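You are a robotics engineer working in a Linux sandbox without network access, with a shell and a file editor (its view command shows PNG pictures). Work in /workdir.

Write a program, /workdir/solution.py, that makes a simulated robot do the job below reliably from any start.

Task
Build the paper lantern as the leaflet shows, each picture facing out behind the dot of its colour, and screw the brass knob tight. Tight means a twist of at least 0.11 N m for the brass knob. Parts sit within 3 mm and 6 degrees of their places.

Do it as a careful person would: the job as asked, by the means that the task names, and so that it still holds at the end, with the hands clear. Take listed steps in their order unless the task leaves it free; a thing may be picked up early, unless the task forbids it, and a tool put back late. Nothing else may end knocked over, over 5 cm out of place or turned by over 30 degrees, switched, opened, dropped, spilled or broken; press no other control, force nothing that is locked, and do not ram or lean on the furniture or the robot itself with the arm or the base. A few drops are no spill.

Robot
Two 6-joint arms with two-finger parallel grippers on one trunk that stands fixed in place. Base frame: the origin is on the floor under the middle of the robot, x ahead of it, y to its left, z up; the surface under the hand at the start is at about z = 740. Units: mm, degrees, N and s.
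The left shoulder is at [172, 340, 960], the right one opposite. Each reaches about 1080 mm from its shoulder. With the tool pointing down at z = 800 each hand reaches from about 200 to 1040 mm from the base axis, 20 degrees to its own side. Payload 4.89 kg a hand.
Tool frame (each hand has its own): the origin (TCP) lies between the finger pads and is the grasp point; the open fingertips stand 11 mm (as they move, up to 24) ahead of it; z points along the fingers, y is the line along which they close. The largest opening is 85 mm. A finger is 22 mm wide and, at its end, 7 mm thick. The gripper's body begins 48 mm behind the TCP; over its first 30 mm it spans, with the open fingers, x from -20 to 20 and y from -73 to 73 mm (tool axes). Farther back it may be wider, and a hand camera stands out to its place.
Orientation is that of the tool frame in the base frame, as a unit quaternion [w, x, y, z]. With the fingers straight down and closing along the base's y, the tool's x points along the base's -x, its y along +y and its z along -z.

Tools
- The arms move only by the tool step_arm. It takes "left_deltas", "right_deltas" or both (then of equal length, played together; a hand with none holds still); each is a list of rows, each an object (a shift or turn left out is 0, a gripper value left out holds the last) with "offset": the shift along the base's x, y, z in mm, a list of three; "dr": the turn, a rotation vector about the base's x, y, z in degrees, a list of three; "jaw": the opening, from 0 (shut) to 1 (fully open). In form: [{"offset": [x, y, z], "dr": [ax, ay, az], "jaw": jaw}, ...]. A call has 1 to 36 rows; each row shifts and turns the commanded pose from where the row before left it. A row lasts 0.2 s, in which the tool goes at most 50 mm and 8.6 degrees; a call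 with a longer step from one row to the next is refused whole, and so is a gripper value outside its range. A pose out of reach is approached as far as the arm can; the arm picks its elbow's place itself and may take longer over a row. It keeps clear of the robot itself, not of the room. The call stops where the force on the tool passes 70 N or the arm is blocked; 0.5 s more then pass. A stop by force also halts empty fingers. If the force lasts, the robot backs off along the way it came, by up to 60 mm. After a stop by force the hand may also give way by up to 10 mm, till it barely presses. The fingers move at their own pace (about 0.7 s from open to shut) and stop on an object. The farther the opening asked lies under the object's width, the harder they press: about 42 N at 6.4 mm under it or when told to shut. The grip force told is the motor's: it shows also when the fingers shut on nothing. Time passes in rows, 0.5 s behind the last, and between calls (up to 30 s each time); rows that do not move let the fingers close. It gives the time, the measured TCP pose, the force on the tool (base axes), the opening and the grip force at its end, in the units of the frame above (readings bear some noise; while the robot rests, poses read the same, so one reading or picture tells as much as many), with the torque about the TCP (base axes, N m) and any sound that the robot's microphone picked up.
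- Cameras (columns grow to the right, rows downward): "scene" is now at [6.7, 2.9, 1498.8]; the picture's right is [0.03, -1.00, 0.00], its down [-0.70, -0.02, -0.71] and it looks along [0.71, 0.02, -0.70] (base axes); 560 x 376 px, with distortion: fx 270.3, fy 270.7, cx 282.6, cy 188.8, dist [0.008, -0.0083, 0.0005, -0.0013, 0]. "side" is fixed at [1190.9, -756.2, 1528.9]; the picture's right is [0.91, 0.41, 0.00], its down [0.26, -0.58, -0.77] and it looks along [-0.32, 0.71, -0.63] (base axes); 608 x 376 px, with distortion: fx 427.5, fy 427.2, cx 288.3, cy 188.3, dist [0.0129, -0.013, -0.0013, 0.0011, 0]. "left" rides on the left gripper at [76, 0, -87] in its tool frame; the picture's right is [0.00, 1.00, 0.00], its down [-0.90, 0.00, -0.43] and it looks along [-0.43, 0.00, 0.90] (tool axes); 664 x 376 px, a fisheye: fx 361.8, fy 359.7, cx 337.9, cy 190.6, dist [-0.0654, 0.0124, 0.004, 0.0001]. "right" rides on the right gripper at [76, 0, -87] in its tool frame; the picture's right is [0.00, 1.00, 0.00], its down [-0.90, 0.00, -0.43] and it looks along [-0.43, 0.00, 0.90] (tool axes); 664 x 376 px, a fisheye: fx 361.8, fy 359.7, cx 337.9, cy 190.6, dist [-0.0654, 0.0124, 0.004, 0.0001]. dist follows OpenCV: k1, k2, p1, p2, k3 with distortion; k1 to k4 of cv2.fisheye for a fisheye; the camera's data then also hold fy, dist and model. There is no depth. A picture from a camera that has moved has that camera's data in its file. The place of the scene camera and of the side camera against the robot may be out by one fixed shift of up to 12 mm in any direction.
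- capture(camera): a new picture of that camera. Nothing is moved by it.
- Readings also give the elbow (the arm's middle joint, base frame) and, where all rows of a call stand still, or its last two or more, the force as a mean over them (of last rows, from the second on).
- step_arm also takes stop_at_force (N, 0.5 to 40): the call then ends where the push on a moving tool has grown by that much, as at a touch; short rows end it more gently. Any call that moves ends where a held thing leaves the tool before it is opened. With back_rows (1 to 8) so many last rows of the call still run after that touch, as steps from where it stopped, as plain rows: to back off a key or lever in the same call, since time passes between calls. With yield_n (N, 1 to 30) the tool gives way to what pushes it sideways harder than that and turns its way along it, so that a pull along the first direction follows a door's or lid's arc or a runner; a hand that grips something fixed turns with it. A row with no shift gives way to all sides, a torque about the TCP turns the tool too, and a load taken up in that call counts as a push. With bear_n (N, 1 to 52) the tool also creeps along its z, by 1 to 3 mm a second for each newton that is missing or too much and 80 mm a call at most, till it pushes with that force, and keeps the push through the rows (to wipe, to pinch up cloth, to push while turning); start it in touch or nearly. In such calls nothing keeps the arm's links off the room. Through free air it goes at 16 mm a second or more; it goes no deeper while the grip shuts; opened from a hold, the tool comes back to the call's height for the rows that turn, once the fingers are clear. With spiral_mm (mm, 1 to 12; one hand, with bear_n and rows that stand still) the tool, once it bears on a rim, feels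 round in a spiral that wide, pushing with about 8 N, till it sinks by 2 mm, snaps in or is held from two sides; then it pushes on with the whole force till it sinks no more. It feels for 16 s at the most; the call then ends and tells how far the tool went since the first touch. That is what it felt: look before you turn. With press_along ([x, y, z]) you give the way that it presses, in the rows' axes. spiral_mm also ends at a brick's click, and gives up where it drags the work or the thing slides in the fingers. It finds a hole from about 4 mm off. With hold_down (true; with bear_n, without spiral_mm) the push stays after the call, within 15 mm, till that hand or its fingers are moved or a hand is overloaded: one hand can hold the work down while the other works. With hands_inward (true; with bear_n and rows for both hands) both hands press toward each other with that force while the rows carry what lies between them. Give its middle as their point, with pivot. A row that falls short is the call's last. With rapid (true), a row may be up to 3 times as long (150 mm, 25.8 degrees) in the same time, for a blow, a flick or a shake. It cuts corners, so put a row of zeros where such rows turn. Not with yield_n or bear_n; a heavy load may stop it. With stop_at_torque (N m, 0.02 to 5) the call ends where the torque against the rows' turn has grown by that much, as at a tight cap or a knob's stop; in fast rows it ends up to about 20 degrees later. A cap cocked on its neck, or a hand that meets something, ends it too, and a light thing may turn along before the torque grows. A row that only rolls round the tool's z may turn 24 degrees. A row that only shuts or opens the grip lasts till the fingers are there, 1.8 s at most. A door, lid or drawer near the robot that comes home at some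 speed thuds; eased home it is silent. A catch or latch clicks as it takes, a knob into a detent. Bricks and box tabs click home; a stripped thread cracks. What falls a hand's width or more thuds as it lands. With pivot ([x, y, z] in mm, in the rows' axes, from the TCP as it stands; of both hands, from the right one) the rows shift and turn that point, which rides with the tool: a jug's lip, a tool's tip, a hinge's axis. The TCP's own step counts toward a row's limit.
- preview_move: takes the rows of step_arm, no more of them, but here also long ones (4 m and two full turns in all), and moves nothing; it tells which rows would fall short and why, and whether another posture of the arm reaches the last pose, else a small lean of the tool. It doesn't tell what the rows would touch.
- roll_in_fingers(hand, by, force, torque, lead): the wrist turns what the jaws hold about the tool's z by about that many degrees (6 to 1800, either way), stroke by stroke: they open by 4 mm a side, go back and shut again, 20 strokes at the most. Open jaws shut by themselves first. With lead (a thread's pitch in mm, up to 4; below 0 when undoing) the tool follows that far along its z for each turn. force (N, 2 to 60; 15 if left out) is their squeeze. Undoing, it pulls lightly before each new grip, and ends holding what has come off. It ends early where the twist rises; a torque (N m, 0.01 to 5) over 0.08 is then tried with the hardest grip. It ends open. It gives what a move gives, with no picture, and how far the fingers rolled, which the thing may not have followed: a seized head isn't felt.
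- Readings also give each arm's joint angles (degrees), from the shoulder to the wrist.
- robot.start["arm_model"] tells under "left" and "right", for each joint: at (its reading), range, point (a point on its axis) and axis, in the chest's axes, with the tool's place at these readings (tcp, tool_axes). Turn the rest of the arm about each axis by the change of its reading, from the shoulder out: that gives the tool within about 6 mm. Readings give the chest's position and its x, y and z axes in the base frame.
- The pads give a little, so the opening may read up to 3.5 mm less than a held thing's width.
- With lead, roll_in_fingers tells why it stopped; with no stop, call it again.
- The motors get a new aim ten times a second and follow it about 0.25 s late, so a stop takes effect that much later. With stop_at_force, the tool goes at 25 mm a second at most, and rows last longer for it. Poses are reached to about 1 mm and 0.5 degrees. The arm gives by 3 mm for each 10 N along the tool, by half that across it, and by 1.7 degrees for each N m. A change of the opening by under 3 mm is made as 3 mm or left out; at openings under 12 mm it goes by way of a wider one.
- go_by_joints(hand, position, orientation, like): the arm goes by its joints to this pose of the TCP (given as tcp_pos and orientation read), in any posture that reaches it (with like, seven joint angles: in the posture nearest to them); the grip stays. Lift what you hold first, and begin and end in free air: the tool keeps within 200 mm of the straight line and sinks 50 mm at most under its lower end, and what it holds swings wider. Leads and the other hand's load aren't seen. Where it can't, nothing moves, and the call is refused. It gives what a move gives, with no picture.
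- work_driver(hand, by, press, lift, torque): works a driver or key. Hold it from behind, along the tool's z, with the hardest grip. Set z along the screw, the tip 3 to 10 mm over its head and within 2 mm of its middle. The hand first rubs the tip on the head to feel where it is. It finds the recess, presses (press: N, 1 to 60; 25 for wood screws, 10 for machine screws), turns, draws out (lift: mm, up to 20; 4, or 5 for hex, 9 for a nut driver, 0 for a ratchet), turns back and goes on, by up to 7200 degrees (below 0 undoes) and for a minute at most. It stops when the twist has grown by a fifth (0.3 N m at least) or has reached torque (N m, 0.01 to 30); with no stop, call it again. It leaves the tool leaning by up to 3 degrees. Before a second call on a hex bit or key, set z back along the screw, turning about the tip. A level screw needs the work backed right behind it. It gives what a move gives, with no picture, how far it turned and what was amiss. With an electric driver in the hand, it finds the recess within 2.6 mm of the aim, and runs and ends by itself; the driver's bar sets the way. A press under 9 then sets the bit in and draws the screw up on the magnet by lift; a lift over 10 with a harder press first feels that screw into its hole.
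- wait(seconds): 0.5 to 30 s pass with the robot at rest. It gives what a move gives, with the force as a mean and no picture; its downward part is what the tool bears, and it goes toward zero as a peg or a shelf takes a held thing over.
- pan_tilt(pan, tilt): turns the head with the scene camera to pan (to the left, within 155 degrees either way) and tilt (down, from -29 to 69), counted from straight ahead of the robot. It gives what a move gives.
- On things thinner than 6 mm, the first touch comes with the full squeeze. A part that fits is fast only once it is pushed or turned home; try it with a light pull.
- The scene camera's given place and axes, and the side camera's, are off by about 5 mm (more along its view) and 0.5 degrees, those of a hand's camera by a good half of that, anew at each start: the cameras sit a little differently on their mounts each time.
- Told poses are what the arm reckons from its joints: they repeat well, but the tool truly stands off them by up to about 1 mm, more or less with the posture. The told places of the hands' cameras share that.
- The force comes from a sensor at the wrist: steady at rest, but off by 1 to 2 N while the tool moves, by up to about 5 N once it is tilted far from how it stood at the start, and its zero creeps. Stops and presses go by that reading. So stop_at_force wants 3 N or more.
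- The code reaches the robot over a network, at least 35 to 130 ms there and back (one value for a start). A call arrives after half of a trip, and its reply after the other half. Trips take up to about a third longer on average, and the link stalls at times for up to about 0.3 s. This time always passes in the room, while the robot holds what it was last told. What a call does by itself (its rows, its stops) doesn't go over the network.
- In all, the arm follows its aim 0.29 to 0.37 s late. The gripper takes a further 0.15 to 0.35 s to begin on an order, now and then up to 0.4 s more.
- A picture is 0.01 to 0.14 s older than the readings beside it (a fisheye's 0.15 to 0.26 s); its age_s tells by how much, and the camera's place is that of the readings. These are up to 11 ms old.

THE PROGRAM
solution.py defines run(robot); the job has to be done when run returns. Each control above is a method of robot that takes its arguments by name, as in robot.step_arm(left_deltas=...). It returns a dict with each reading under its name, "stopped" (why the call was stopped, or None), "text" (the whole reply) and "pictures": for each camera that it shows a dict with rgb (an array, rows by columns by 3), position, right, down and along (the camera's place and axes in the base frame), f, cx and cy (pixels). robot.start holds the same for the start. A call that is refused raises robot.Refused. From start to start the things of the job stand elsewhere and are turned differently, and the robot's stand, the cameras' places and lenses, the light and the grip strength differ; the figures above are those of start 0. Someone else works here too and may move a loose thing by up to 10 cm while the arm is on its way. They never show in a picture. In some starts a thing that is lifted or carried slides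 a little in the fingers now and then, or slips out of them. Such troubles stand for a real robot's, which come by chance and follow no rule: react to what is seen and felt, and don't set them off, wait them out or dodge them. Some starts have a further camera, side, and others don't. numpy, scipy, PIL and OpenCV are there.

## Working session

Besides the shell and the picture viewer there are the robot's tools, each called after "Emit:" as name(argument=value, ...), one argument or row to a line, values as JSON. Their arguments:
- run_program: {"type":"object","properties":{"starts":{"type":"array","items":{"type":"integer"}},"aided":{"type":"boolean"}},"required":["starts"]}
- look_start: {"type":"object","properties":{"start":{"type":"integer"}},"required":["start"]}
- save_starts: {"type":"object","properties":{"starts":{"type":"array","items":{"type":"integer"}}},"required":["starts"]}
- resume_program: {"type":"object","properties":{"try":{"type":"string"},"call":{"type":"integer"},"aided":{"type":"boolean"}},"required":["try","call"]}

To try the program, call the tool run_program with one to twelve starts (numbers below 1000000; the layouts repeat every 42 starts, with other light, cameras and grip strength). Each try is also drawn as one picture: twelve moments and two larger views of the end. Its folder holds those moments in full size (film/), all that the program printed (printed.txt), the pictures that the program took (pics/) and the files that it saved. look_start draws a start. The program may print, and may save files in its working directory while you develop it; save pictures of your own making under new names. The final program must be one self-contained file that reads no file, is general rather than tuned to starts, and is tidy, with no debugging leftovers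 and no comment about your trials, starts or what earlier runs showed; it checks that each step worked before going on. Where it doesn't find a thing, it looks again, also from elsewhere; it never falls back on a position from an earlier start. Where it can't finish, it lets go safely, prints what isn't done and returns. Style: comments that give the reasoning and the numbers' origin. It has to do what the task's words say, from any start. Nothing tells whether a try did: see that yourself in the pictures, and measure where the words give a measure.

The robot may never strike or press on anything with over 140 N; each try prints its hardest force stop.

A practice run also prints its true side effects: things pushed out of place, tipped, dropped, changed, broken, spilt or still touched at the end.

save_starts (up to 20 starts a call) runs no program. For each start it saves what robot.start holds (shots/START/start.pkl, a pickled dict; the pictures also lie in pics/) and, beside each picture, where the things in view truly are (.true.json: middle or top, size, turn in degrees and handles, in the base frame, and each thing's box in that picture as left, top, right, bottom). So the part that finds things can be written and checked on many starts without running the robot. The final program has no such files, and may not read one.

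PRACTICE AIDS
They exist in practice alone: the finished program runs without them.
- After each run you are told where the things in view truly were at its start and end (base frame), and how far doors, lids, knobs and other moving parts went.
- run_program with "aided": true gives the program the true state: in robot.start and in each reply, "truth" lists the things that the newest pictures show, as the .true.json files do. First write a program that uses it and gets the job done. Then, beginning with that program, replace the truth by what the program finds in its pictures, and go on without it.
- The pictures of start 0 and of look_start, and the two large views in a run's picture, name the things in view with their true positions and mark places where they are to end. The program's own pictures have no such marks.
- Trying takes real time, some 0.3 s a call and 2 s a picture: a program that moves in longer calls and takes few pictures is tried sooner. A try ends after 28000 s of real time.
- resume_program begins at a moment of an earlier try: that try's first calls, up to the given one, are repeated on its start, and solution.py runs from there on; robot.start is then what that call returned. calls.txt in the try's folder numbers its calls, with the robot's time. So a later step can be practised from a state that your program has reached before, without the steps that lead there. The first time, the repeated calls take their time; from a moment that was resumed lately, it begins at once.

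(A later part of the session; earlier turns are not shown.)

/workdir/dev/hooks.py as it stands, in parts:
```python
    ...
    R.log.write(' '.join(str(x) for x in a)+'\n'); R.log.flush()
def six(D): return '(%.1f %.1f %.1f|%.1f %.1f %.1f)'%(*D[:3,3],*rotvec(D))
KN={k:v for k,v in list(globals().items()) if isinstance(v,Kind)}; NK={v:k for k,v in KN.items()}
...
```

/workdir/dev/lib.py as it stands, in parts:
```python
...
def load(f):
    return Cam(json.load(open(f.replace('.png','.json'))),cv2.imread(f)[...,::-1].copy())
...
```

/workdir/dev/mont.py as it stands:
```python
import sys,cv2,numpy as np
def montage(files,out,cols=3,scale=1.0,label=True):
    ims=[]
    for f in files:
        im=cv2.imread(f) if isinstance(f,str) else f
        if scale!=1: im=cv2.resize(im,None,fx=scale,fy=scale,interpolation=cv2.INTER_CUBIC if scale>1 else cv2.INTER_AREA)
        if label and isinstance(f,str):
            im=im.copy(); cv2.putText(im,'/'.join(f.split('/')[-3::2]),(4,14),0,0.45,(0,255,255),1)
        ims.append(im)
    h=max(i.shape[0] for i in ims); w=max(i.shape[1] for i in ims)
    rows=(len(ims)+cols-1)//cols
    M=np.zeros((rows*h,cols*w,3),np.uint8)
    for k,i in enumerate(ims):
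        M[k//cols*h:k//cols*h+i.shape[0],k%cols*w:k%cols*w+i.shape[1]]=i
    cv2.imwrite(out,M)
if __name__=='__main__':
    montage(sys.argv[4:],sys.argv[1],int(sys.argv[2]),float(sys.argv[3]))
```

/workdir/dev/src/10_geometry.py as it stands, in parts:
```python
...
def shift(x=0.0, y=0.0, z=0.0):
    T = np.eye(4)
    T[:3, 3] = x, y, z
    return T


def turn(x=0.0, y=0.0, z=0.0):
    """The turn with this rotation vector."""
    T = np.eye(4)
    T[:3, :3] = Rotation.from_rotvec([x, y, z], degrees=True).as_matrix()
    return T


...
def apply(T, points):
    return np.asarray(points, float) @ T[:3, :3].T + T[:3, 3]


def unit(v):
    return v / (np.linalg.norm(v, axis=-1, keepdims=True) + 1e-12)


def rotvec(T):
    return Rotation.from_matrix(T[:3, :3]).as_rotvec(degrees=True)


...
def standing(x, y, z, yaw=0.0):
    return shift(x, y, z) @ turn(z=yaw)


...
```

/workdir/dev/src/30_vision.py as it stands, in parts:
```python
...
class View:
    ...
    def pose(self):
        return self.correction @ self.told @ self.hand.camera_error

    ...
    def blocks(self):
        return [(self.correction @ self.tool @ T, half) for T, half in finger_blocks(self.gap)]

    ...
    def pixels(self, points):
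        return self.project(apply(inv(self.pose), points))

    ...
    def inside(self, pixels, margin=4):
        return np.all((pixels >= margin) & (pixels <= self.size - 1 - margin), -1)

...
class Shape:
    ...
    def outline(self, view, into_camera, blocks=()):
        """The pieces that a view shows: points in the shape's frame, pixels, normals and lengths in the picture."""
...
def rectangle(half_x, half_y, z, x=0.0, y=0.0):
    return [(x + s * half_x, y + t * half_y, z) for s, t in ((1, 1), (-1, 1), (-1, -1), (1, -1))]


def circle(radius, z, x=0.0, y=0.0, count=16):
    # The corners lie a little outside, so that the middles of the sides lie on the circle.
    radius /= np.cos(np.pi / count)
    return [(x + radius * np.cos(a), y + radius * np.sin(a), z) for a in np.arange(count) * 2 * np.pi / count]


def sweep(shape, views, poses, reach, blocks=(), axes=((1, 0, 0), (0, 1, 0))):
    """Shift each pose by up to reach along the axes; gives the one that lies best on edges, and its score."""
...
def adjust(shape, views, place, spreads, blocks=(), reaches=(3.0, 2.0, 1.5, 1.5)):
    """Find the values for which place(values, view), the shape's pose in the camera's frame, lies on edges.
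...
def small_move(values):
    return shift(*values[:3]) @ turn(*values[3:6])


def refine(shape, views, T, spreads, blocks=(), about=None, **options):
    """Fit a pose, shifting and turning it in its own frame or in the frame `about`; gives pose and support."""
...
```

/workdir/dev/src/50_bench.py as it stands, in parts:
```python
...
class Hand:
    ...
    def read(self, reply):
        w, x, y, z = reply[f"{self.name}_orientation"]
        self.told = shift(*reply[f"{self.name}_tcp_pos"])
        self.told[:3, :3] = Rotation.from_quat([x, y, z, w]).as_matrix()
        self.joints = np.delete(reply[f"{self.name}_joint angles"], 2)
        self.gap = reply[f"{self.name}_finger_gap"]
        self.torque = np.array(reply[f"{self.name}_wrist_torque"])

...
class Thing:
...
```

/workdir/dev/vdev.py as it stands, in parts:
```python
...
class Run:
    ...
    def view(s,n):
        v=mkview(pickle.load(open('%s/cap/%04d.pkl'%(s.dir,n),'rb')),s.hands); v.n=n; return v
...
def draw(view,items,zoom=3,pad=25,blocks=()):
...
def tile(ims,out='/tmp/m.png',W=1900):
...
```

Emit:
run_program(
  starts=[1],
  aided=true,
)

```text
start 1: the program ran to its end; ended at 684 s after 407 calls; force stops 0; side effects: an chimney is still touched; picture: runs/021_start1/film.png
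truly, at the start (base frame, mm): battery candle middle [641.0, -157.0, 765.0], turned 63.0 degrees; frosted glass chimney middle [563.0, 135.0, 773.0], turned -43.0 degrees; grooved post middle [629.0, 368.0, 812.0], turned 79.0 degrees; grooved post middle [579.0, 377.0, 812.0], turned -11.0 degrees; grooved post middle [530.0, 387.0, 812.0], turned -101.0 degrees; grooved post middle [481.0, 396.0, 812.0], turned -11.0 degrees; yellow ginkgo panel middle [720.0, -416.0, 800.0], turned 87.0 degrees; red maple panel middle [622.0, -387.0, 800.0], turned 88.0 degrees; green bamboo panel middle [714.0, -524.0, 800.0], turned 87.0 degrees; purple violet panel middle [626.0, -279.0, 800.0], turned 88.0 degrees; top frame middle [784.0, -239.0, 745.0], turned -8.0 degrees; lantern lid middle [877.0, 287.0, 757.0], turned 98.0 degrees; brass knob middle [773.0, 138.0, 751.0], turned -155.0 degrees; panel holder middle [624.0, -333.0, 754.0], turned 88.0 degrees; leaflet middle [401.0, -86.0, 873.0], turned 90.0 degrees; post holder middle [555.0, 382.0, 749.0], turned 79.0 degrees
truly, at the end (base frame, mm): battery candle middle [326.0, -437.0, 1086.0], turned -45.0 degrees; frosted glass chimney middle [330.0, -430.0, 1110.0], turned -75.0 degrees; grooved post middle [629.0, 368.0, 812.0], turned 79.0 degrees; grooved post middle [579.0, 377.0, 812.0], turned -11.0 degrees; grooved post middle [530.0, 387.0, 812.0], turned -101.0 degrees; grooved post middle [481.0, 396.0, 812.0], turned -11.0 degrees; yellow ginkgo panel middle [720.0, -416.0, 800.0], turned 87.0 degrees; red maple panel middle [622.0, -387.0, 800.0], turned 88.0 degrees; green bamboo panel middle [714.0, -524.0, 800.0], turned 87.0 degrees; purple violet panel middle [626.0, -279.0, 800.0], turned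 88.0 degrees; top frame middle [784.0, -239.0, 745.0], turned -8.0 degrees; lantern lid middle [877.0, 287.0, 757.0], turned 98.0 degrees; brass knob middle [773.0, 138.0, 751.0], turned -155.0 degrees; post holder middle [555.0, 382.0, 749.0], turned 79.0 degrees
Trying again: the candle is not where it was.
Trying again: the candle does not go in.
Trying again: the candle is not where it was.
Trying again: the chimney does not go in.
Not finished: the chimney does not go in. Put in so far: candle.
calls 407 clock 684 real 1014 cpu 44
```

```bash
cd /workdir/runs/021_start1; grep -v '^#' log.txt | grep -v 'tip err' | cut -c1-220 | head -70; grep -n 'choose candle' log.txt
```

```text
   find base [747.1 -49.3 740. ] 3 score 0.33 1.4s
   find leaflet [396.  -81.6 740. ] 90 score 0.28 1.5s
   cal right 6 (-0.0 -2.4 -5.6|-0.2 -0.4 0.6) (750.1 -51.1 740.3|0.0 0.0 -0.3)
   cal left 6 (-4.3 1.7 -0.7|-0.4 0.5 -0.7) (750.4 -48.8 740.3|0.1 0.0 0.8)
   find post holder [551.7 385.  740. ] 78 score 0.29 1.6s
   find panel holder [ 624.1 -335.1  740. ] 87 score 0.37 1.2s
   find panel holder [ 716.5 -472.9  740. ] 87 score 0.39 1.3s
   find frame [ 785.4 -241.   740. ] 82 score 0.39 0.7s
   find lid [878.1 292.1 740. ] 9 score 0.47 0.9s
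   find candle [ 642.1 -158.8  740. ] 0 score 0.27 0.5s
   find chimney [564.6 133.3 740. ] 0 score 0.26 0.5s
   find knob [778.  130.2 754.9] 89 score 0.29 0.6s
   grooves [625.1 369.7 747. ] 78 8
   grooves [576.2 379.9 747. ] -12 10
   grooves [527.2 390.  747. ] -102 10
   grooves [478.3 400.2 747. ] -12 10
   picture [ 621.6 -389.   746. ] 87 [32.  7.] 11
   picture [ 626.6 -281.1  746. ] 87 [ 8. 47.] 11
   picture [ 713.5 -526.8  746. ] 87 [-26.  -4.] 12
   picture [ 719.5 -419.   746. ] 87 [  3. -37.] 12
CHECKPOINT 57
== choose frame [ 785.4 -241.   740. ] later right lean 5 cost 1.6 SEAT 0.7s
CHECKPOINT 58
== choose lid [878.1 292.1 740. ] later left lean 0 cost 0.9 SEAT 0.2s
CHECKPOINT 59
== choose knob [778.  130.2 754.9] later left lean -68 cost 4.4 SEAT 0.3s
CHECKPOINT 60
== choose candle [ 642.1 -158.8  740. ]  left lean 5 cost 0.9 SEAT 2.7s
   confirm candle (-1.0 1.4 0.0|0.0 0.0 0.0) sup 0.80 T[battery d[ 0.1 -0.3  0. ] yaw 63.0/0 tilt 0/0.0]
   !! confirm Lost the candle is not where it was
   find candle [ 642.2 -154.9  740. ] 0 score 0.53 0.3s
   find candle [ 642.4 -155.5  740. ] 0 score 0.56 0.3s
== choose candle [ 642.4 -155.5  740. ]  left lean 5 cost 0.9 SEAT 2.9s
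   confirm candle (-1.7 -1.8 0.0|0.0 0.0 0.0) sup 0.81 T[battery d[-0.3 -0.3  0. ] yaw 63.0/0 tilt 0/0.0]
   confirm candle (-0.3 0.1 0.0|0.0 0.0 0.0) sup 0.58 T[battery d[-0.6 -0.1  0. ] yaw 63.0/0 tilt 0/0.0]
   lantern (1.1 1.4 0.2|-0.2 -0.0 0.0) sup 0.84
   grip candle (0.1 -1.2 -1.7|2.2 2.4 -0.1) sup 0.63 0.73 T[battery d[ 2.8  1.1 -1.5] yaw 83.0/20 tilt 0/3.3]
   lantern (0.7 1.5 0.1|-0.3 -0.1 -0.1) sup 0.84
   grip candle (-0.3 0.7 2.0|-0.2 -1.5 0.0) sup 0.71 0.77 T[battery d[0.8 1.  1. ] yaw 83.0/20 tilt 4/1.5]
   lantern (1.0 1.4 -0.1|-0.4 -0.0 -0.1) sup 0.78
   grip candle (-0.0 -0.6 -0.1|0.0 0.2 -0.0) sup 0.68 0.74 T[battery d[ 1.1  0.8 -0.1] yaw 82.0/19 tilt 2/0.5]
   lantern (1.1 1.3 -0.2|-0.4 0.0 -0.1) sup 0.77
   grip candle (-0.2 0.6 0.0|0.2 -0.1 0.0) sup 0.71 0.73 T[battery d[2.  1.2 0.5] yaw 81.0/19 tilt 3/0.1]
   lantern (0.8 1.5 -0.1|-0.5 0.0 -0.1) sup 0.74
   grip candle (0.4 -0.4 0.1|-0.2 0.0 0.0) sup 0.77 0.78 T[battery d[0.9 1.3 0.6] yaw 81.0/19 tilt 3/0.2]
   lantern (0.8 1.5 0.3|-0.4 0.0 -0.1) sup 0.78
   grip candle (-0.1 -0.0 -0.4|-0.2 0.3 0.0) sup 0.72 0.72 T[battery d[ 1.9  0.2 -0.1] yaw 81.0/19 tilt 2/0.6]
   grip candle (-0.3 -0.0 0.7|-0.9 0.1 0.0) sup 0.63 0.54 T[battery d[ 0.4 -1.3  0.4] yaw 62.0/-0 tilt 3/0.9]
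== choose candle [ 642.4 -155.5  740. ]  left lean 5 cost 0.9 SEAT 2.9s
   confirm candle (-0.5 0.8 0.0|0.0 0.0 0.0) sup 0.83 T[battery d[-0.1  0.3  0. ] yaw 62.0/0 tilt 0/0.0]
   !! confirm Lost the candle is not where it was
   find candle [ 642.9 -152.3  740. ] 0 score 0.56 0.3s
   find candle [ 643.1 -152.9  740. ] 0 score 0.55 0.3s
== choose candle [ 643.1 -152.9  740. ]  right lean 0 cost 0.9 SEAT 3.0s
   confirm candle (-1.2 -2.2 0.0|0.0 0.0 0.0) sup 0.88 T[battery d[-0.1 -0.   0. ] yaw 62.0/0 tilt 0/0.0]
   confirm candle (-0.1 0.1 0.0|0.0 0.0 0.0) sup 0.62 T[battery d[-0.2  0.1  0. ] yaw 62.0/0 tilt 0/0.0]
   lantern (0.8 1.8 0.4|0.1 0.1 1.1) sup 0.78
   grip candle (0.2 1.2 -0.5|0.4 -0.9 -0.0) sup 0.79 0.80 T[battery d[0.5 1.8 0.2] yaw 63.0/2 tilt 1/1.2]
   lantern (1.0 1.7 0.1|0.1 0.2 1.1) sup 0.79
   grip candle (0.1 -0.4 0.2|-1.2 3.2 -0.0) sup 0.77 0.85 T[battery d[ 1.6  1.4 -0.1] yaw 60.0/-1 tilt 1/3.7]
   lantern (0.9 1.6 0.3|0.2 0.2 1.2) sup 0.74
   grip candle (-0.2 0.3 -0.6|0.0 0.0 -0.0) sup 0.88 0.88 T[battery d[ 1.9  1.8 -0.8] yaw 60.0/-1 tilt 3/0.1]
   lantern (0.7 1.9 0.5|0.1 0.1 1.2) sup 0.87
   follow candle True moved (-0.3 -0.5 0.5|-0.7 -0.0 -0.2) off (-0.3 -0.5 0.5|-0.7 -0.0 -0.2) sup 0.67 0.67 T[battery d[ 1.1  1.9 -0.7] yaw 62.0/1 tilt 3/0.7]
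CHECKPOINT 266
== choose chimney [564.6 133.3 740. ]  right lean 0 cost 0.6 SEAT 2.1s
   confirm chimney (-2.0 0.6 0.0|0.0 0.0 0.0) sup 0.94 T[frosted d[-0.5 -1.1  0. ] yaw -43.0/0 tilt 0/0.0]
   confirm chimney (-0.5 0.3 0.0|0.0 0.0 0.0) sup 0.93 T[frosted d[-0.9 -0.8  0. ] yaw -43.0/0 tilt 0/0.0]
   lantern (0.7 1.8 0.3|-0.0 0.1 1.1) sup 0.70
   grip chimney (-0.2 0.7 0.6|0.1 -0.5 0.2) sup 0.95 0.95 T[frosted d[-0.3  1.7  0.5] yaw -62.0/-18 tilt 0/0.6]
88:== choose candle [ 642.1 -158.8  740. ]  left lean 5 cost 0.9 SEAT 2.7s
104:== choose candle [ 642.4 -155.5  740. ]  left lean 5 cost 0.9 SEAT 2.9s
346:== choose candle [ 642.4 -155.5  740. ]  left lean 5 cost 0.9 SEAT 2.9s
361:== choose candle [ 643.1 -152.9  740. ]  right lean 0 cost 0.9 SEAT 3.0s
```

```bash
cd /workdir/runs/021_start1; grep -n '' log.txt | sed -n 1,12p | cut -c1-200; sed -n 88,135p log.txt | cut -c1-230; ls cap | head -40 | tr '\n' ' '
```

```text
1:#1 t=3  left_deltas=12 rows -> [583.1, 230.2, 1109.7] F[-0.2, -0.2, -0.6] T[0.02, -0.04, 0.0] gap 85.2/0.0  
2:#2 t=7  right_deltas=13 rows -> [564.9, -245.1, 1109.8] F[-1.2, -0.7, -0.9] T[0.08, -0.17, -0.01] gap 85.2/0.0  
3:#3 t=10  right_deltas=15 rows -> [330.2, -430.2, 1129.9] F[-0.9, -0.4, -0.2] T[0.05, -0.13, 0.01] gap 85.2/0.1  
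4:#4 t=12  left_deltas=5 rows -> [520.2, 139.9, 1119.9] F[0.2, 0.3, 0.0] T[-0.05, 0.04, 0.03] gap 85.2/0.0  
5:#5 capture left
6:#6 t=15  left_deltas=8 rows -> [729.5, 140.7, 1075.1] F[-1.1, -0.4, -0.1] T[0.05, -0.15, 0.02] gap 85.2/0.0  
7:#7 capture left
8:#8 t=18  left_deltas=10 rows -> [760.7, 419.5, 1075.3] F[-0.2, -0.4, 0.2] T[0.05, -0.05, 0.01] gap 85.2/0.1  
9:#9 capture left
10:#10 t=23  left_deltas=21 rows -> [499.0, 419.7, 1109.4] F[-0.5, 0.1, 0.2] T[-0.01, -0.07, 0.02] gap 85.2/0.0  
11:#11 capture left
12:#12 t=26  left_deltas=11 rows -> [331.1, 430.4, 1130.5] F[-0.4, -0.1, 0.0] T[0.0, -0.06, 0.01] gap 85.2/0.1  
== choose candle [ 642.1 -158.8  740. ]  left lean 5 cost 0.9 SEAT 2.7s
#61 t=158  right_deltas=30 rows -> [329.7, -430.2, 1130.3] F[-1.2, -0.6, 0.3] T[0.09, -0.18, 0.02] gap 85.2/0.1  
#62 t=165  left_deltas=31 rows -> [641.3, -158.2, 839.9] F[-0.4, 0.5, -0.1] T[-0.09, -0.05, 0.01] gap 62.4/0.0  
#63 capture left
   confirm candle (-1.0 1.4 0.0|0.0 0.0 0.0) sup 0.80 T[battery d[ 0.1 -0.3  0. ] yaw 63.0/0 tilt 0/0.0]
#64 t=166  left_deltas=3 rows -> [640.6, -156.9, 838.8] F[-0.3, 0.1, -0.1] T[-0.02, -0.04, 0.01] gap 62.4/0.0  
#65 t=170  left_deltas=13 rows stop_at_force=6.0 -> [640.3, -156.8, 779.9] F[0.0, -0.2, 0.0] T[0.01, -0.01, 0.01] gap 62.4/0.0  
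#66 capture left
   !! confirm Lost the candle is not where it was
#67 t=172  left_deltas=8 rows -> [640.2, -156.6, 840.1] F[0.1, -0.1, -1.0] T[-0.01, 0.01, -0.01] gap 62.4/0.1  
#68 t=175  left_deltas=7 rows -> [511.7, -196.3, 932.1] F[0.0, 0.1, -0.2] T[-0.03, -0.01, -0.01] gap 85.2/0.0  
#69 capture left
   find candle [ 642.2 -154.9  740. ] 0 score 0.53 0.3s
#70 t=178  left_deltas=6 rows -> [576.7, -103.0, 948.9] F[-0.5, -0.3, -0.5] T[0.02, -0.09, 0.0] gap 85.2/0.0  
#71 capture left
   find candle [ 642.4 -155.5  740. ] 0 score 0.56 0.3s
== choose candle [ 642.4 -155.5  740. ]  left lean 5 cost 0.9 SEAT 2.9s
#72 t=184  left_deltas=6 rows -> [641.5, -154.7, 840.5] F[-0.6, 0.1, 0.3] T[-0.02, -0.07, 0.01] gap 62.4/0.1  
#73 capture left
   confirm candle (-1.7 -1.8 0.0|0.0 0.0 0.0) sup 0.81 T[battery d[-0.3 -0.3  0. ] yaw 63.0/0 tilt 0/0.0]
#74 t=185  left_deltas=3 rows -> [639.5, -156.6, 838.8] F[0.2, 0.2, 0.2] T[-0.03, 0.03, 0.0] gap 62.4/0.0  
#75 t=189  left_deltas=13 rows stop_at_force=6.0 -> [639.9, -156.3, 779.7] F[0.1, 0.1, 0.2] T[-0.02, 0.03, 0.0] gap 62.4/0.1  
#76 capture left
   confirm candle (-0.3 0.1 0.0|0.0 0.0 0.0) sup 0.58 T[battery d[-0.6 -0.1  0. ] yaw 63.0/0 tilt 0/0.0]
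#77 t=190  left_deltas=3 rows -> [638.9, -156.5, 777.6] F[0.3, 0.0, 0.3] T[0.0, 0.04, 0.01] gap 62.4/0.0  
#78 t=192  left_deltas=1 rows -> [639.0, -156.4, 777.8] F[0.2, 0.1, 0.3] T[-0.03, 0.03, 0.01] gap 37.2/24.5  
#79 t=196  left_deltas=14 rows stop_at_force=20 -> [639.3, -156.7, 840.4] F[0.3, 0.1, -0.8] T[-0.03, 0.02, -0.01] gap 37.2/24.9  
      tip err (0.1 -0.6 -0.2|-0.0 0.0 0.2)
#80 t=198  left_deltas=8 rows -> [749.5, -48.6, 840.7] F[-0.8, -0.5, 0.0] T[0.05, -0.12, 0.0] gap 37.2/24.2  
#81 capture left
   lantern (1.1 1.4 0.2|-0.2 -0.0 0.0) sup 0.84
   grip candle (0.1 -1.2 -1.7|2.2 2.4 -0.1) sup 0.63 0.73 T[battery d[ 2.8  1.1 -1.5] yaw 83.0/20 tilt 0/3.3]
#82 t=201  left_deltas=8 rows stop_at_force=4.0 -> [748.3, -47.8, 809.7] F[-0.2, -0.1, 0.1] T[0.0, -0.03, 0.0] gap 37.2/24.2  
      tip err (-0.4 -0.0 -0.0|-0.2 -0.2 0.2)
#83 t=202  left_deltas=3 rows stop_at_force=4.0 -> [748.6, -47.6, 808.5] F[-0.3, -0.5, -0.3] T[0.06, -0.04, 0.01] gap 37.2/24.6  
      tip err (-0.0 0.1 0.3|-0.2 -0.2 0.2)
#84 t=203  left_deltas=3 rows stop_at_force=4.0 -> [748.8, -47.7, 806.8] F[0.1, 0.3, -0.4] T[-0.07, 0.0, 0.0] gap 37.2/25.1  
      tip err (-0.2 -0.0 0.1|-0.0 0.3 -0.3)
#85 t=206  left_deltas=7 rows stop_at_force=4.0 -> [748.7, -48.1, 803.1] F[0.0, -0.2, 2.6] T[-0.03, 0.01, -0.01] gap 37.2/24.7  
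      tip err (-0.3 -0.3 1.4|-0.0 0.1 0.2)
#86 t=207  left_deltas=11 rows stop_at_force=6.0 -> [748.0, -48.7, 802.2] F[-1.9, -0.2, 0.6] T[-0.03, 0.11, 0.0] gap 37.2/24.7 stopped in row 5 (left hand): the force on the tool changed by as much as was asked; the commanded pose
      tip err (2.4 -1.2 8.5|0.4 -0.2 -1.2)
#87 t=209  left_deltas=10 rows stop_at_force=6.0 -> [747.1, -48.7, 801.0] F[-2.3, -2.8, 0.8] T[-0.09, 0.0, -0.02] gap 37.2/24.9 stopped in row 8 (left hand): the force on the tool changed by as much as was asked; the commanded pos
      tip err (1.3 -1.5 7.3|-0.5 0.2 -0.3)
#88 t=211  left_deltas=3 rows -> [748.2, -47.9, 811.1] F[0.5, -0.4, -1.5] T[0.02, 0.06, -0.02] gap 37.2/24.6  
#89 capture left
   lantern (0.7 1.5 0.1|-0.3 -0.1 -0.1) sup 0.84
   grip candle (-0.3 0.7 2.0|-0.2 -1.5 0.0) sup 0.71 0.77 T[battery d[0.8 1.  1. ] yaw 83.0/20 tilt 4/1.5]
0005.pkl 0007.pkl 0009.pkl 0011.pkl 0014.pkl 0016.pkl 0018.pkl 0020.pkl 0022.pkl 0024.pkl 0026.pkl 0028.pkl 0030.pkl 0032.pkl 0035.pkl 0037.pkl 0039.pkl 0041.pkl 0043.pkl 0045.pkl 0047.pkl 0050.pkl 0053.pkl 0056.pkl 0063.pkl 0063.state 0066.pkl 0066.state 0069.pkl 0069.state 0071.pkl 0071.state 0073.pkl 0073.state 0076.pkl 0076.state 0081.pkl 0081.state 0089.pkl 0089.state 
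```

```bash
cd /workdir/dev; cat > /tmp/t4.py <<'E'
exec(open('/workdir/dev/vdev.py').read())
r=Run('021_start1'); ns=sorted(int(os.path.basename(f)[:4]) for f in glob.glob(r.dir+'/cap/*.pkl'))
vs=[r.view(n) for n in ns[:20]]
B=standing(750,-50,740,0)
print([t for t in vs[8].truth if 'base' in t['name']])
tile([cv2.resize(draw(v,[(BASE.shape,B)],3,12),(380,380)) for v in vs if v.inside(v.pixels(B[:3,3]))])
E
python3 /tmp/t4.py
```

```text
[{'name': 'iron lantern base', 'centre': [750.0, -50.0, 753.0], 'size': [132.0, 132.0, 26.0], 'yaw': 90.0, 'tilt': 0, 'foot_top_z': [740.0, 766.0]}]
```

View /tmp/m.png

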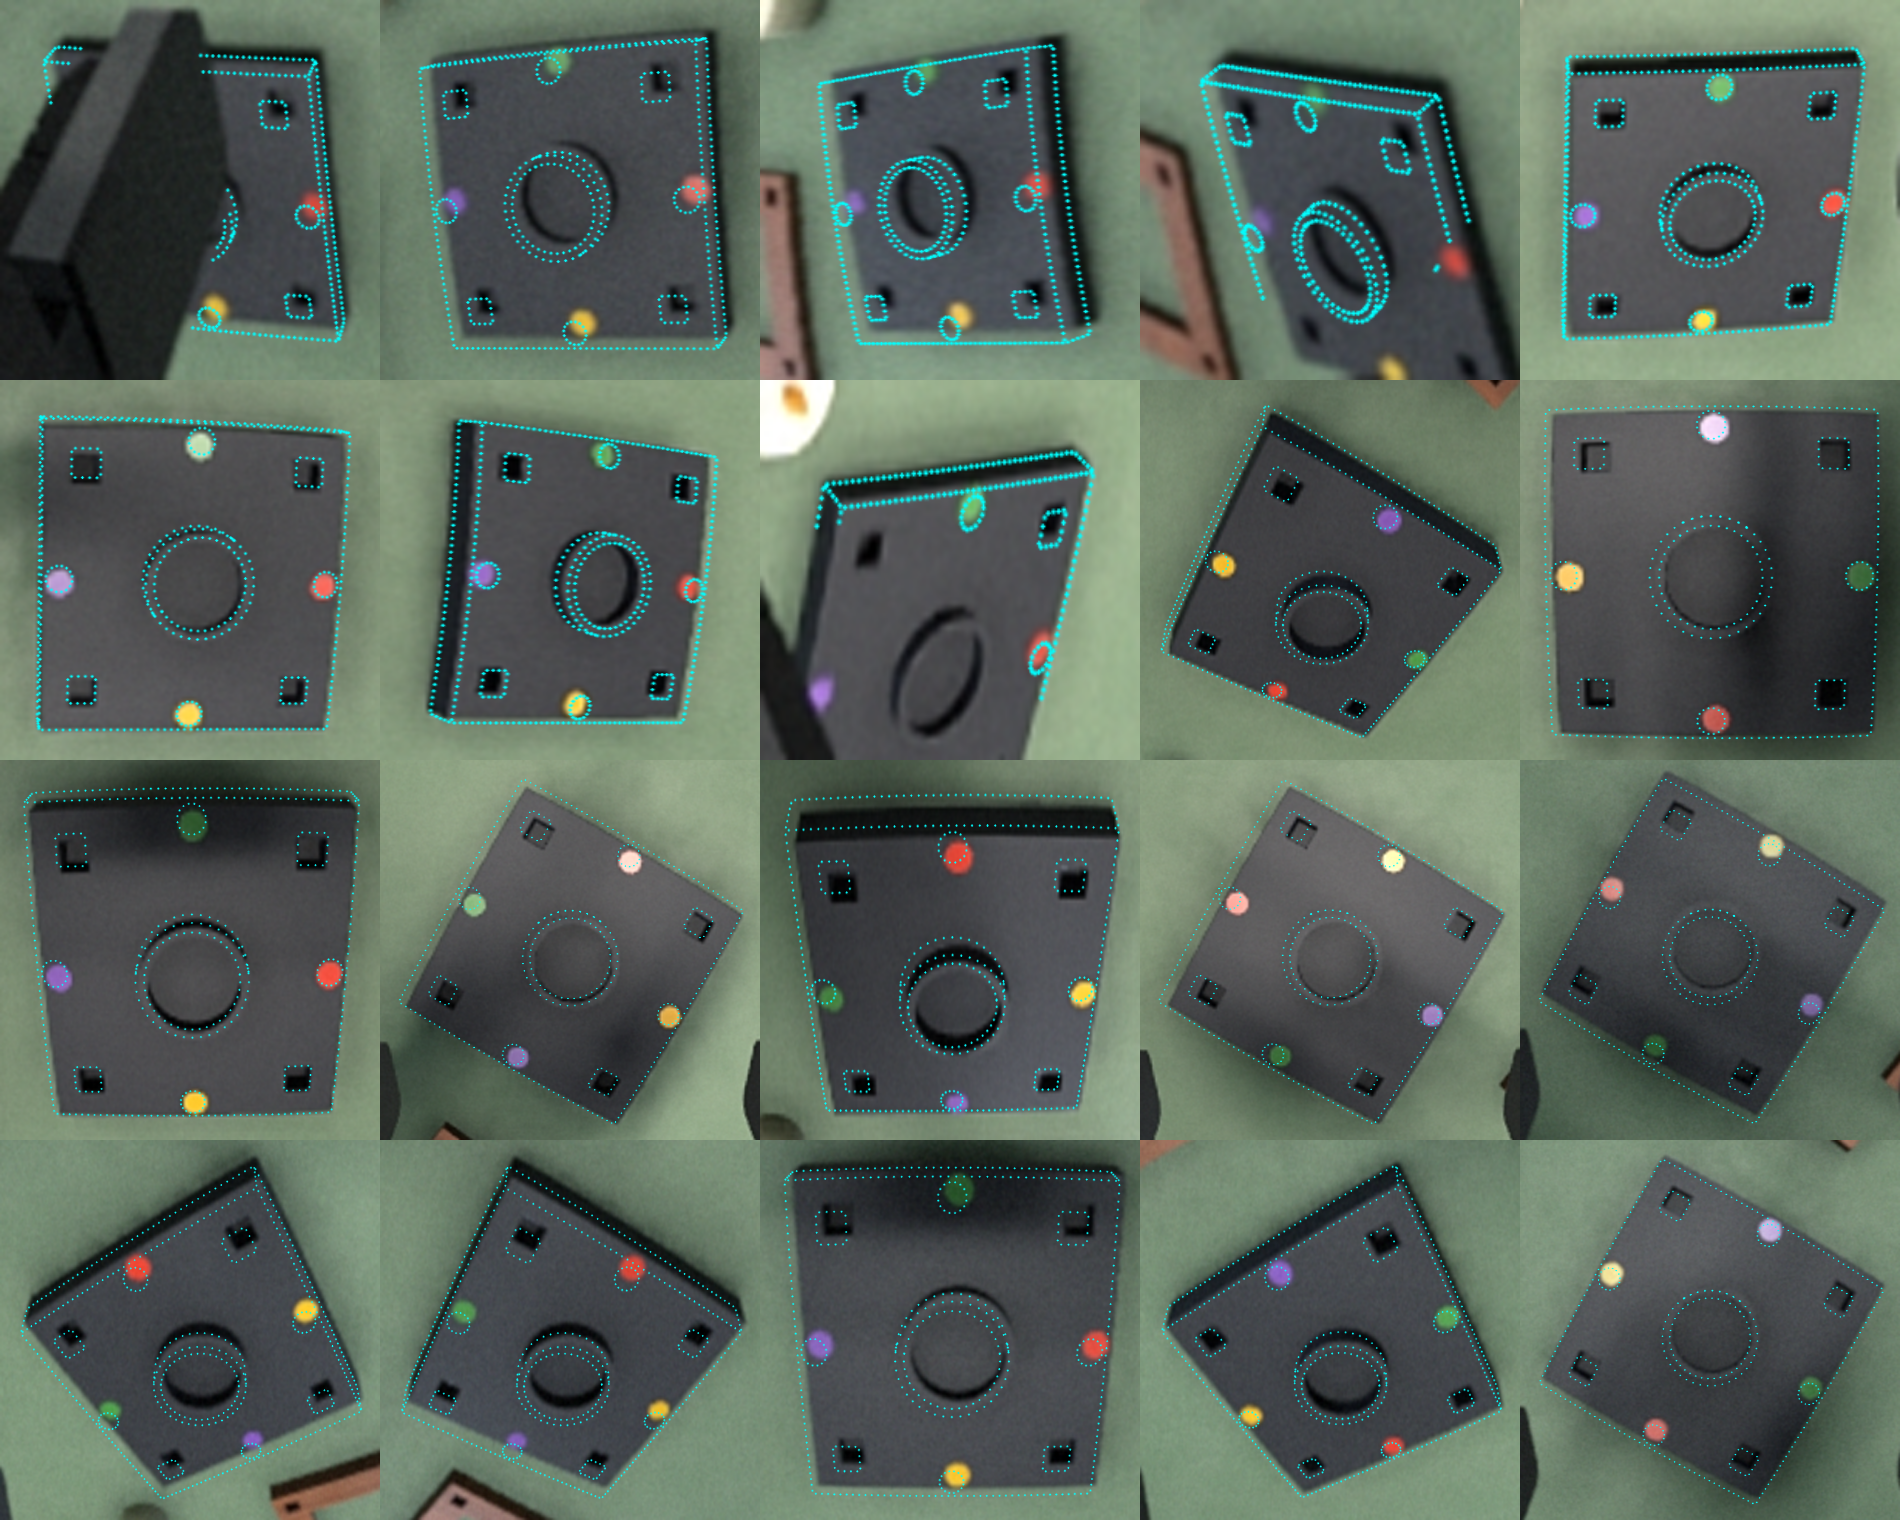

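```bash
cd /workdir/dev; cat >> vdev.py <<'E'
KN={k:v for k,v in list(globals().items()) if isinstance(v,Kind)}
class FB(Bench):
    def __init__(s): s.things=[]; s.unknown=[]; s.walls=[]
def moment(r,n):
    """bench, hand, view as the program had them at capture n"""
    d=pickle.load(open('%s/cap/%04d.state'%(r.dir,n),'rb')); b=FB(); b.things=[Thing(KN[k],p) for k,p,*_ in d['things']]; b.walls=d['walls']
    for t,(k,p,nm,pp,e,s) in zip(b.things,d['things']): t.name=nm; t.place=Place(pp,e,tuple(b.things[i] for i in s))
    b.hands=list(r.hands.values())
    for h,c,k,l in zip(b.hands,d['cam'],d['corr'],d['load']):
        h.camera_error=c; h.correction=k; h.load=None
        if l: h.load,h.grip=b.things[l[0]],l[1]
    v=r.view(n); v.hand.pose=v.hand.correction@v.hand.told
    return b,v.hand,v
def overlay(b,v,zoom=1.4,kinds=None):
    im=cv2.resize(v.rgb[...,::-1].astype(np.uint8),None,fx=zoom,fy=zoom,interpolation=cv2.INTER_CUBIC)
    for t in b.things:
        if kinds and t.kind not in kinds: continue
        for p in t.kind.shape.outline(v,inv(v.pose)@t.pose,b.blocks(t))[1]:
            q=(p+0.5)*zoom-0.5; cv2.circle(im,(int(q[0]*16),int(q[1]*16)),12,(255,0,255),-1,cv2.LINE_AA,4)
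    cv2.putText(im,str(v.n),(3,14),0,.5,(0,255,255)); return im
def six(D): return '(%.1f %.1f %.1f|%.1f %.1f %.1f)'%(*D[:3,3],*rotvec(D))
E
cat > mom.py <<'E'
exec(open('/workdir/dev/vdev.py').read())
r=Run(sys.argv[1]); z=float(sys.argv[2])
tile([overlay(b,v,z) for n in sys.argv[3:] for b,h,v in [moment(r,int(n))]])
E
python3 mom.py 021_start1 1.4 63 66 81 89
```

```text
(no output)
```

View /tmp/m.png

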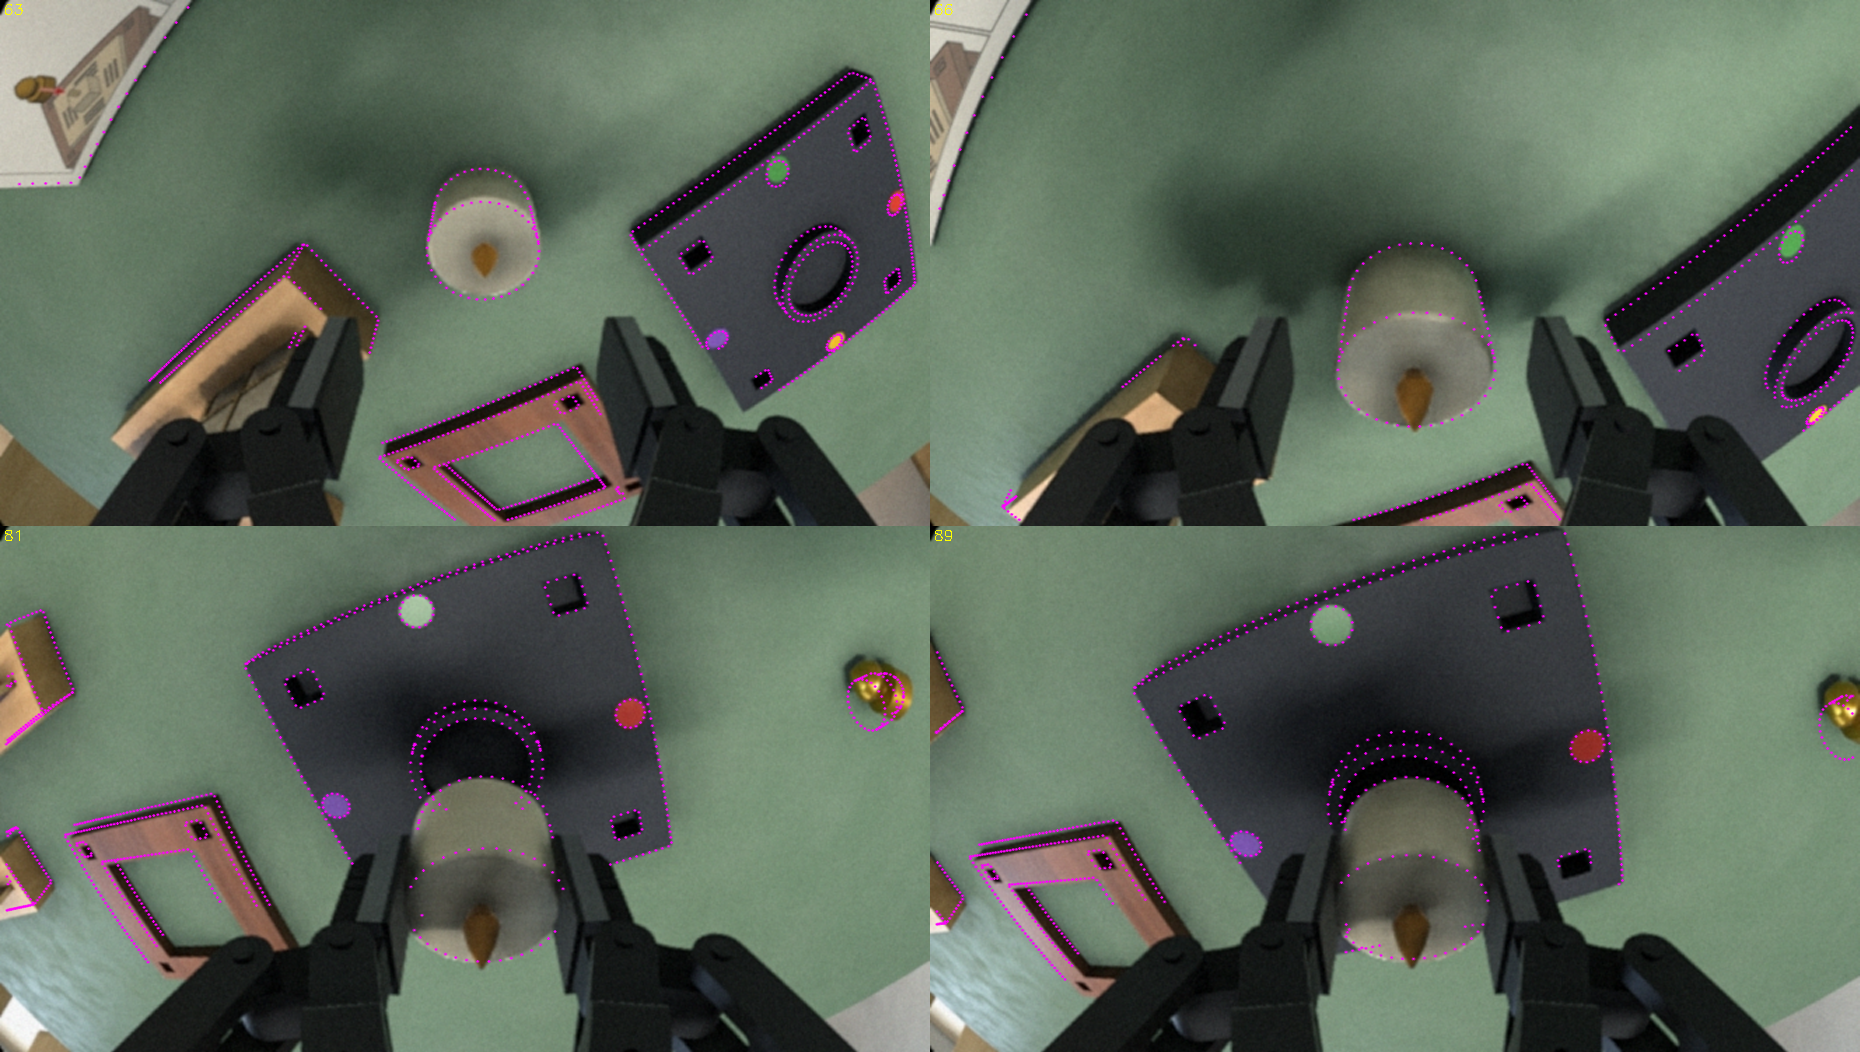

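```bash
cd /workdir/dev; cat > /tmp/t4.py <<'E'
exec(open('/workdir/dev/vdev.py').read())
r=Run('021_start1'); B=standing(750,-50,740,0); S=BASE.shape
for ns in ((22,24,26,28,30,32),(35,37,39,41,43,45)):
    vs=[r.view(n) for n in ns]; h=vs[0].hand; M=[]
    for v in vs:
        ray=unit(B[:3,3]-v.pose[:3,3]); T,sc=sweep(S,[v],[shift(*d*ray)@B@turn(z=a) for a in(-1.5,0,1.5) for d in (-8,-4,0,4,8)],12)
        T,su=refine(S,[v],T,[5,5,5,1,1,2],reaches=(4,3,2,1.5)); M.append(inv(v.told)@T)
        print(v.n,'%.2f'%su,'cam',v.told[:3,3]-B[:3,3],'E',six(inv(v.told)@B@inv(M[-1])))
    pts=np.array(rectangle(60,60,18))
    for w in (1e-3,1):
        def res(x): return np.r_[np.concatenate([(apply(v.told@small_move(x[:6])@m,pts)-apply(B@small_move(x[6:]),pts)).ravel() for v,m in zip(vs,M)]),x/np.r_[10,10,10,1,1,1,np.array([20,20,2,.2,.2,10])*w]]
        x=optimize.least_squares(res,np.zeros(12),loss='soft_l1').x; print(h.name,x)
        h.camera_error=small_move(x[:6]); B1=B@small_move(x[6:])
        for it in range(3):
            y,su=adjust(S,vs,lambda y,v: inv(v.pose@small_move(y[:6]))@B1@small_move(y[6:]),np.r_[3,3,3,.5,.5,.5,np.array([3,3,.5,.05,.05,2])*w])
            h.camera_error=h.camera_error@small_move(y[:6]); B1=B1@small_move(y[6:]); print('  ',six(h.camera_error),six(inv(B)@B1),su)
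        h.camera_error=np.eye(4)
E
python3 /tmp/t4.py
```

```text
22 0.93 cam [ 107.6 -191.2  235.1] E (-2.7 -1.4 -5.5|-0.1 0.0 0.3)
24 0.83 cam [ -3.6 -26.9 296.6] E (-0.5 -0.9 -5.0|-0.1 -0.2 0.2)
26 0.89 cam [-124.     0.2  269.6] E (0.3 -2.6 -5.8|-0.2 -0.2 0.2)
28 0.89 cam [-15.9  25.  296.5] E (-0.5 -4.9 -5.2|-0.5 -0.2 0.4)
30 0.92 cam [ -3.4 222.7 234.3] E (-2.2 -3.0 -6.7|-0.2 -0.1 0.3)
32 0.88 cam [ 21.2  13.6 296.7] E (-3.1 -2.8 -5.1|-0.2 -0.0 0.3)
right [-1.25 -2.56 -5.51 -0.22 -0.18  0.24  0.   -0.01  0.    0.    0.   -0.  ]
   (-0.4 -3.5 -5.5|-0.4 -0.4 0.2) (0.0 -0.0 0.0|0.0 0.0 0.0) 0.605504813395745
   (-0.2 -3.6 -5.5|-0.4 -0.4 0.1) (0.0 -0.0 0.0|0.0 0.0 0.0) 0.6064346809952819
   (-0.2 -3.6 -5.4|-0.4 -0.4 0.1) (0.0 -0.0 0.0|0.0 0.0 0.0) 0.6097625976825639
right [-1.11 -2.31 -6.09 -0.22 -0.19  0.38  0.17 -1.08  0.63  0.05  0.03 -0.12]
   (-0.0 -2.4 -5.6|-0.2 -0.4 0.6) (0.1 -1.1 0.3|0.0 0.0 -0.3) 0.8967413267257016
   (0.1 -2.5 -5.6|-0.2 -0.4 0.6) (0.1 -1.1 0.2|-0.0 0.0 -0.4) 0.896543979150935
   (0.1 -2.4 -5.6|-0.2 -0.4 0.6) (0.1 -1.1 0.3|-0.0 0.0 -0.4) 0.895579634233857
35 0.85 cam [ 23.8  12.  295.8] E (-2.8 0.5 0.8|-0.8 0.3 0.1)
37 0.90 cam [110.8 190.3 235. ] E (-2.0 1.9 -1.6|-0.5 0.2 0.0)
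39 0.90 cam [-110.3  190.4  233.9] E (-2.4 1.7 -1.4|-0.5 -0.1 -0.1)
41 0.84 cam [-120.4   -1.4  269.4] E (-1.4 1.2 -0.6|-0.4 -0.3 -0.1)
43 0.91 cam [-110.3 -192.3  234.6] E (-1.3 2.4 -1.0|0.1 -0.0 -0.0)
45 0.86 cam [ 13.8 -25.2 296.2] E (-1.5 2.0 -0.5|-0.2 0.1 0.1)
left [-1.67  1.9  -0.68 -0.32 -0.01 -0.01  0.    0.01  0.   -0.    0.    0.  ]
   (-4.3 -3.1 -1.2|-1.3 0.5 -0.1) (0.0 0.0 0.0|-0.0 0.0 0.0) 0.4921606925141394
   (-4.9 -3.7 -0.9|-1.5 0.6 -0.1) (0.0 0.0 0.0|-0.0 0.0 0.0) 0.49173425617038535
   (-4.9 -3.7 -0.9|-1.5 0.6 -0.1) (0.0 0.0 0.0|-0.0 0.0 0.0) 0.4910042961912562
left [-2.51  2.04 -1.47 -0.35  0.16 -0.2   0.37  0.92  0.93  0.1  -0.    0.25]
   (-4.2 1.7 -0.7|-0.4 0.5 -0.7) (0.4 1.2 0.3|0.1 0.0 0.8) 0.8302099767078865
   (-4.5 1.7 -0.7|-0.4 0.5 -0.8) (0.4 1.2 0.3|0.0 0.0 0.9) 0.8270683096403563
   (-4.6 1.7 -0.7|-0.4 0.6 -0.8) (0.4 1.2 0.3|0.0 0.0 1.0) 0.8278116759827048
```

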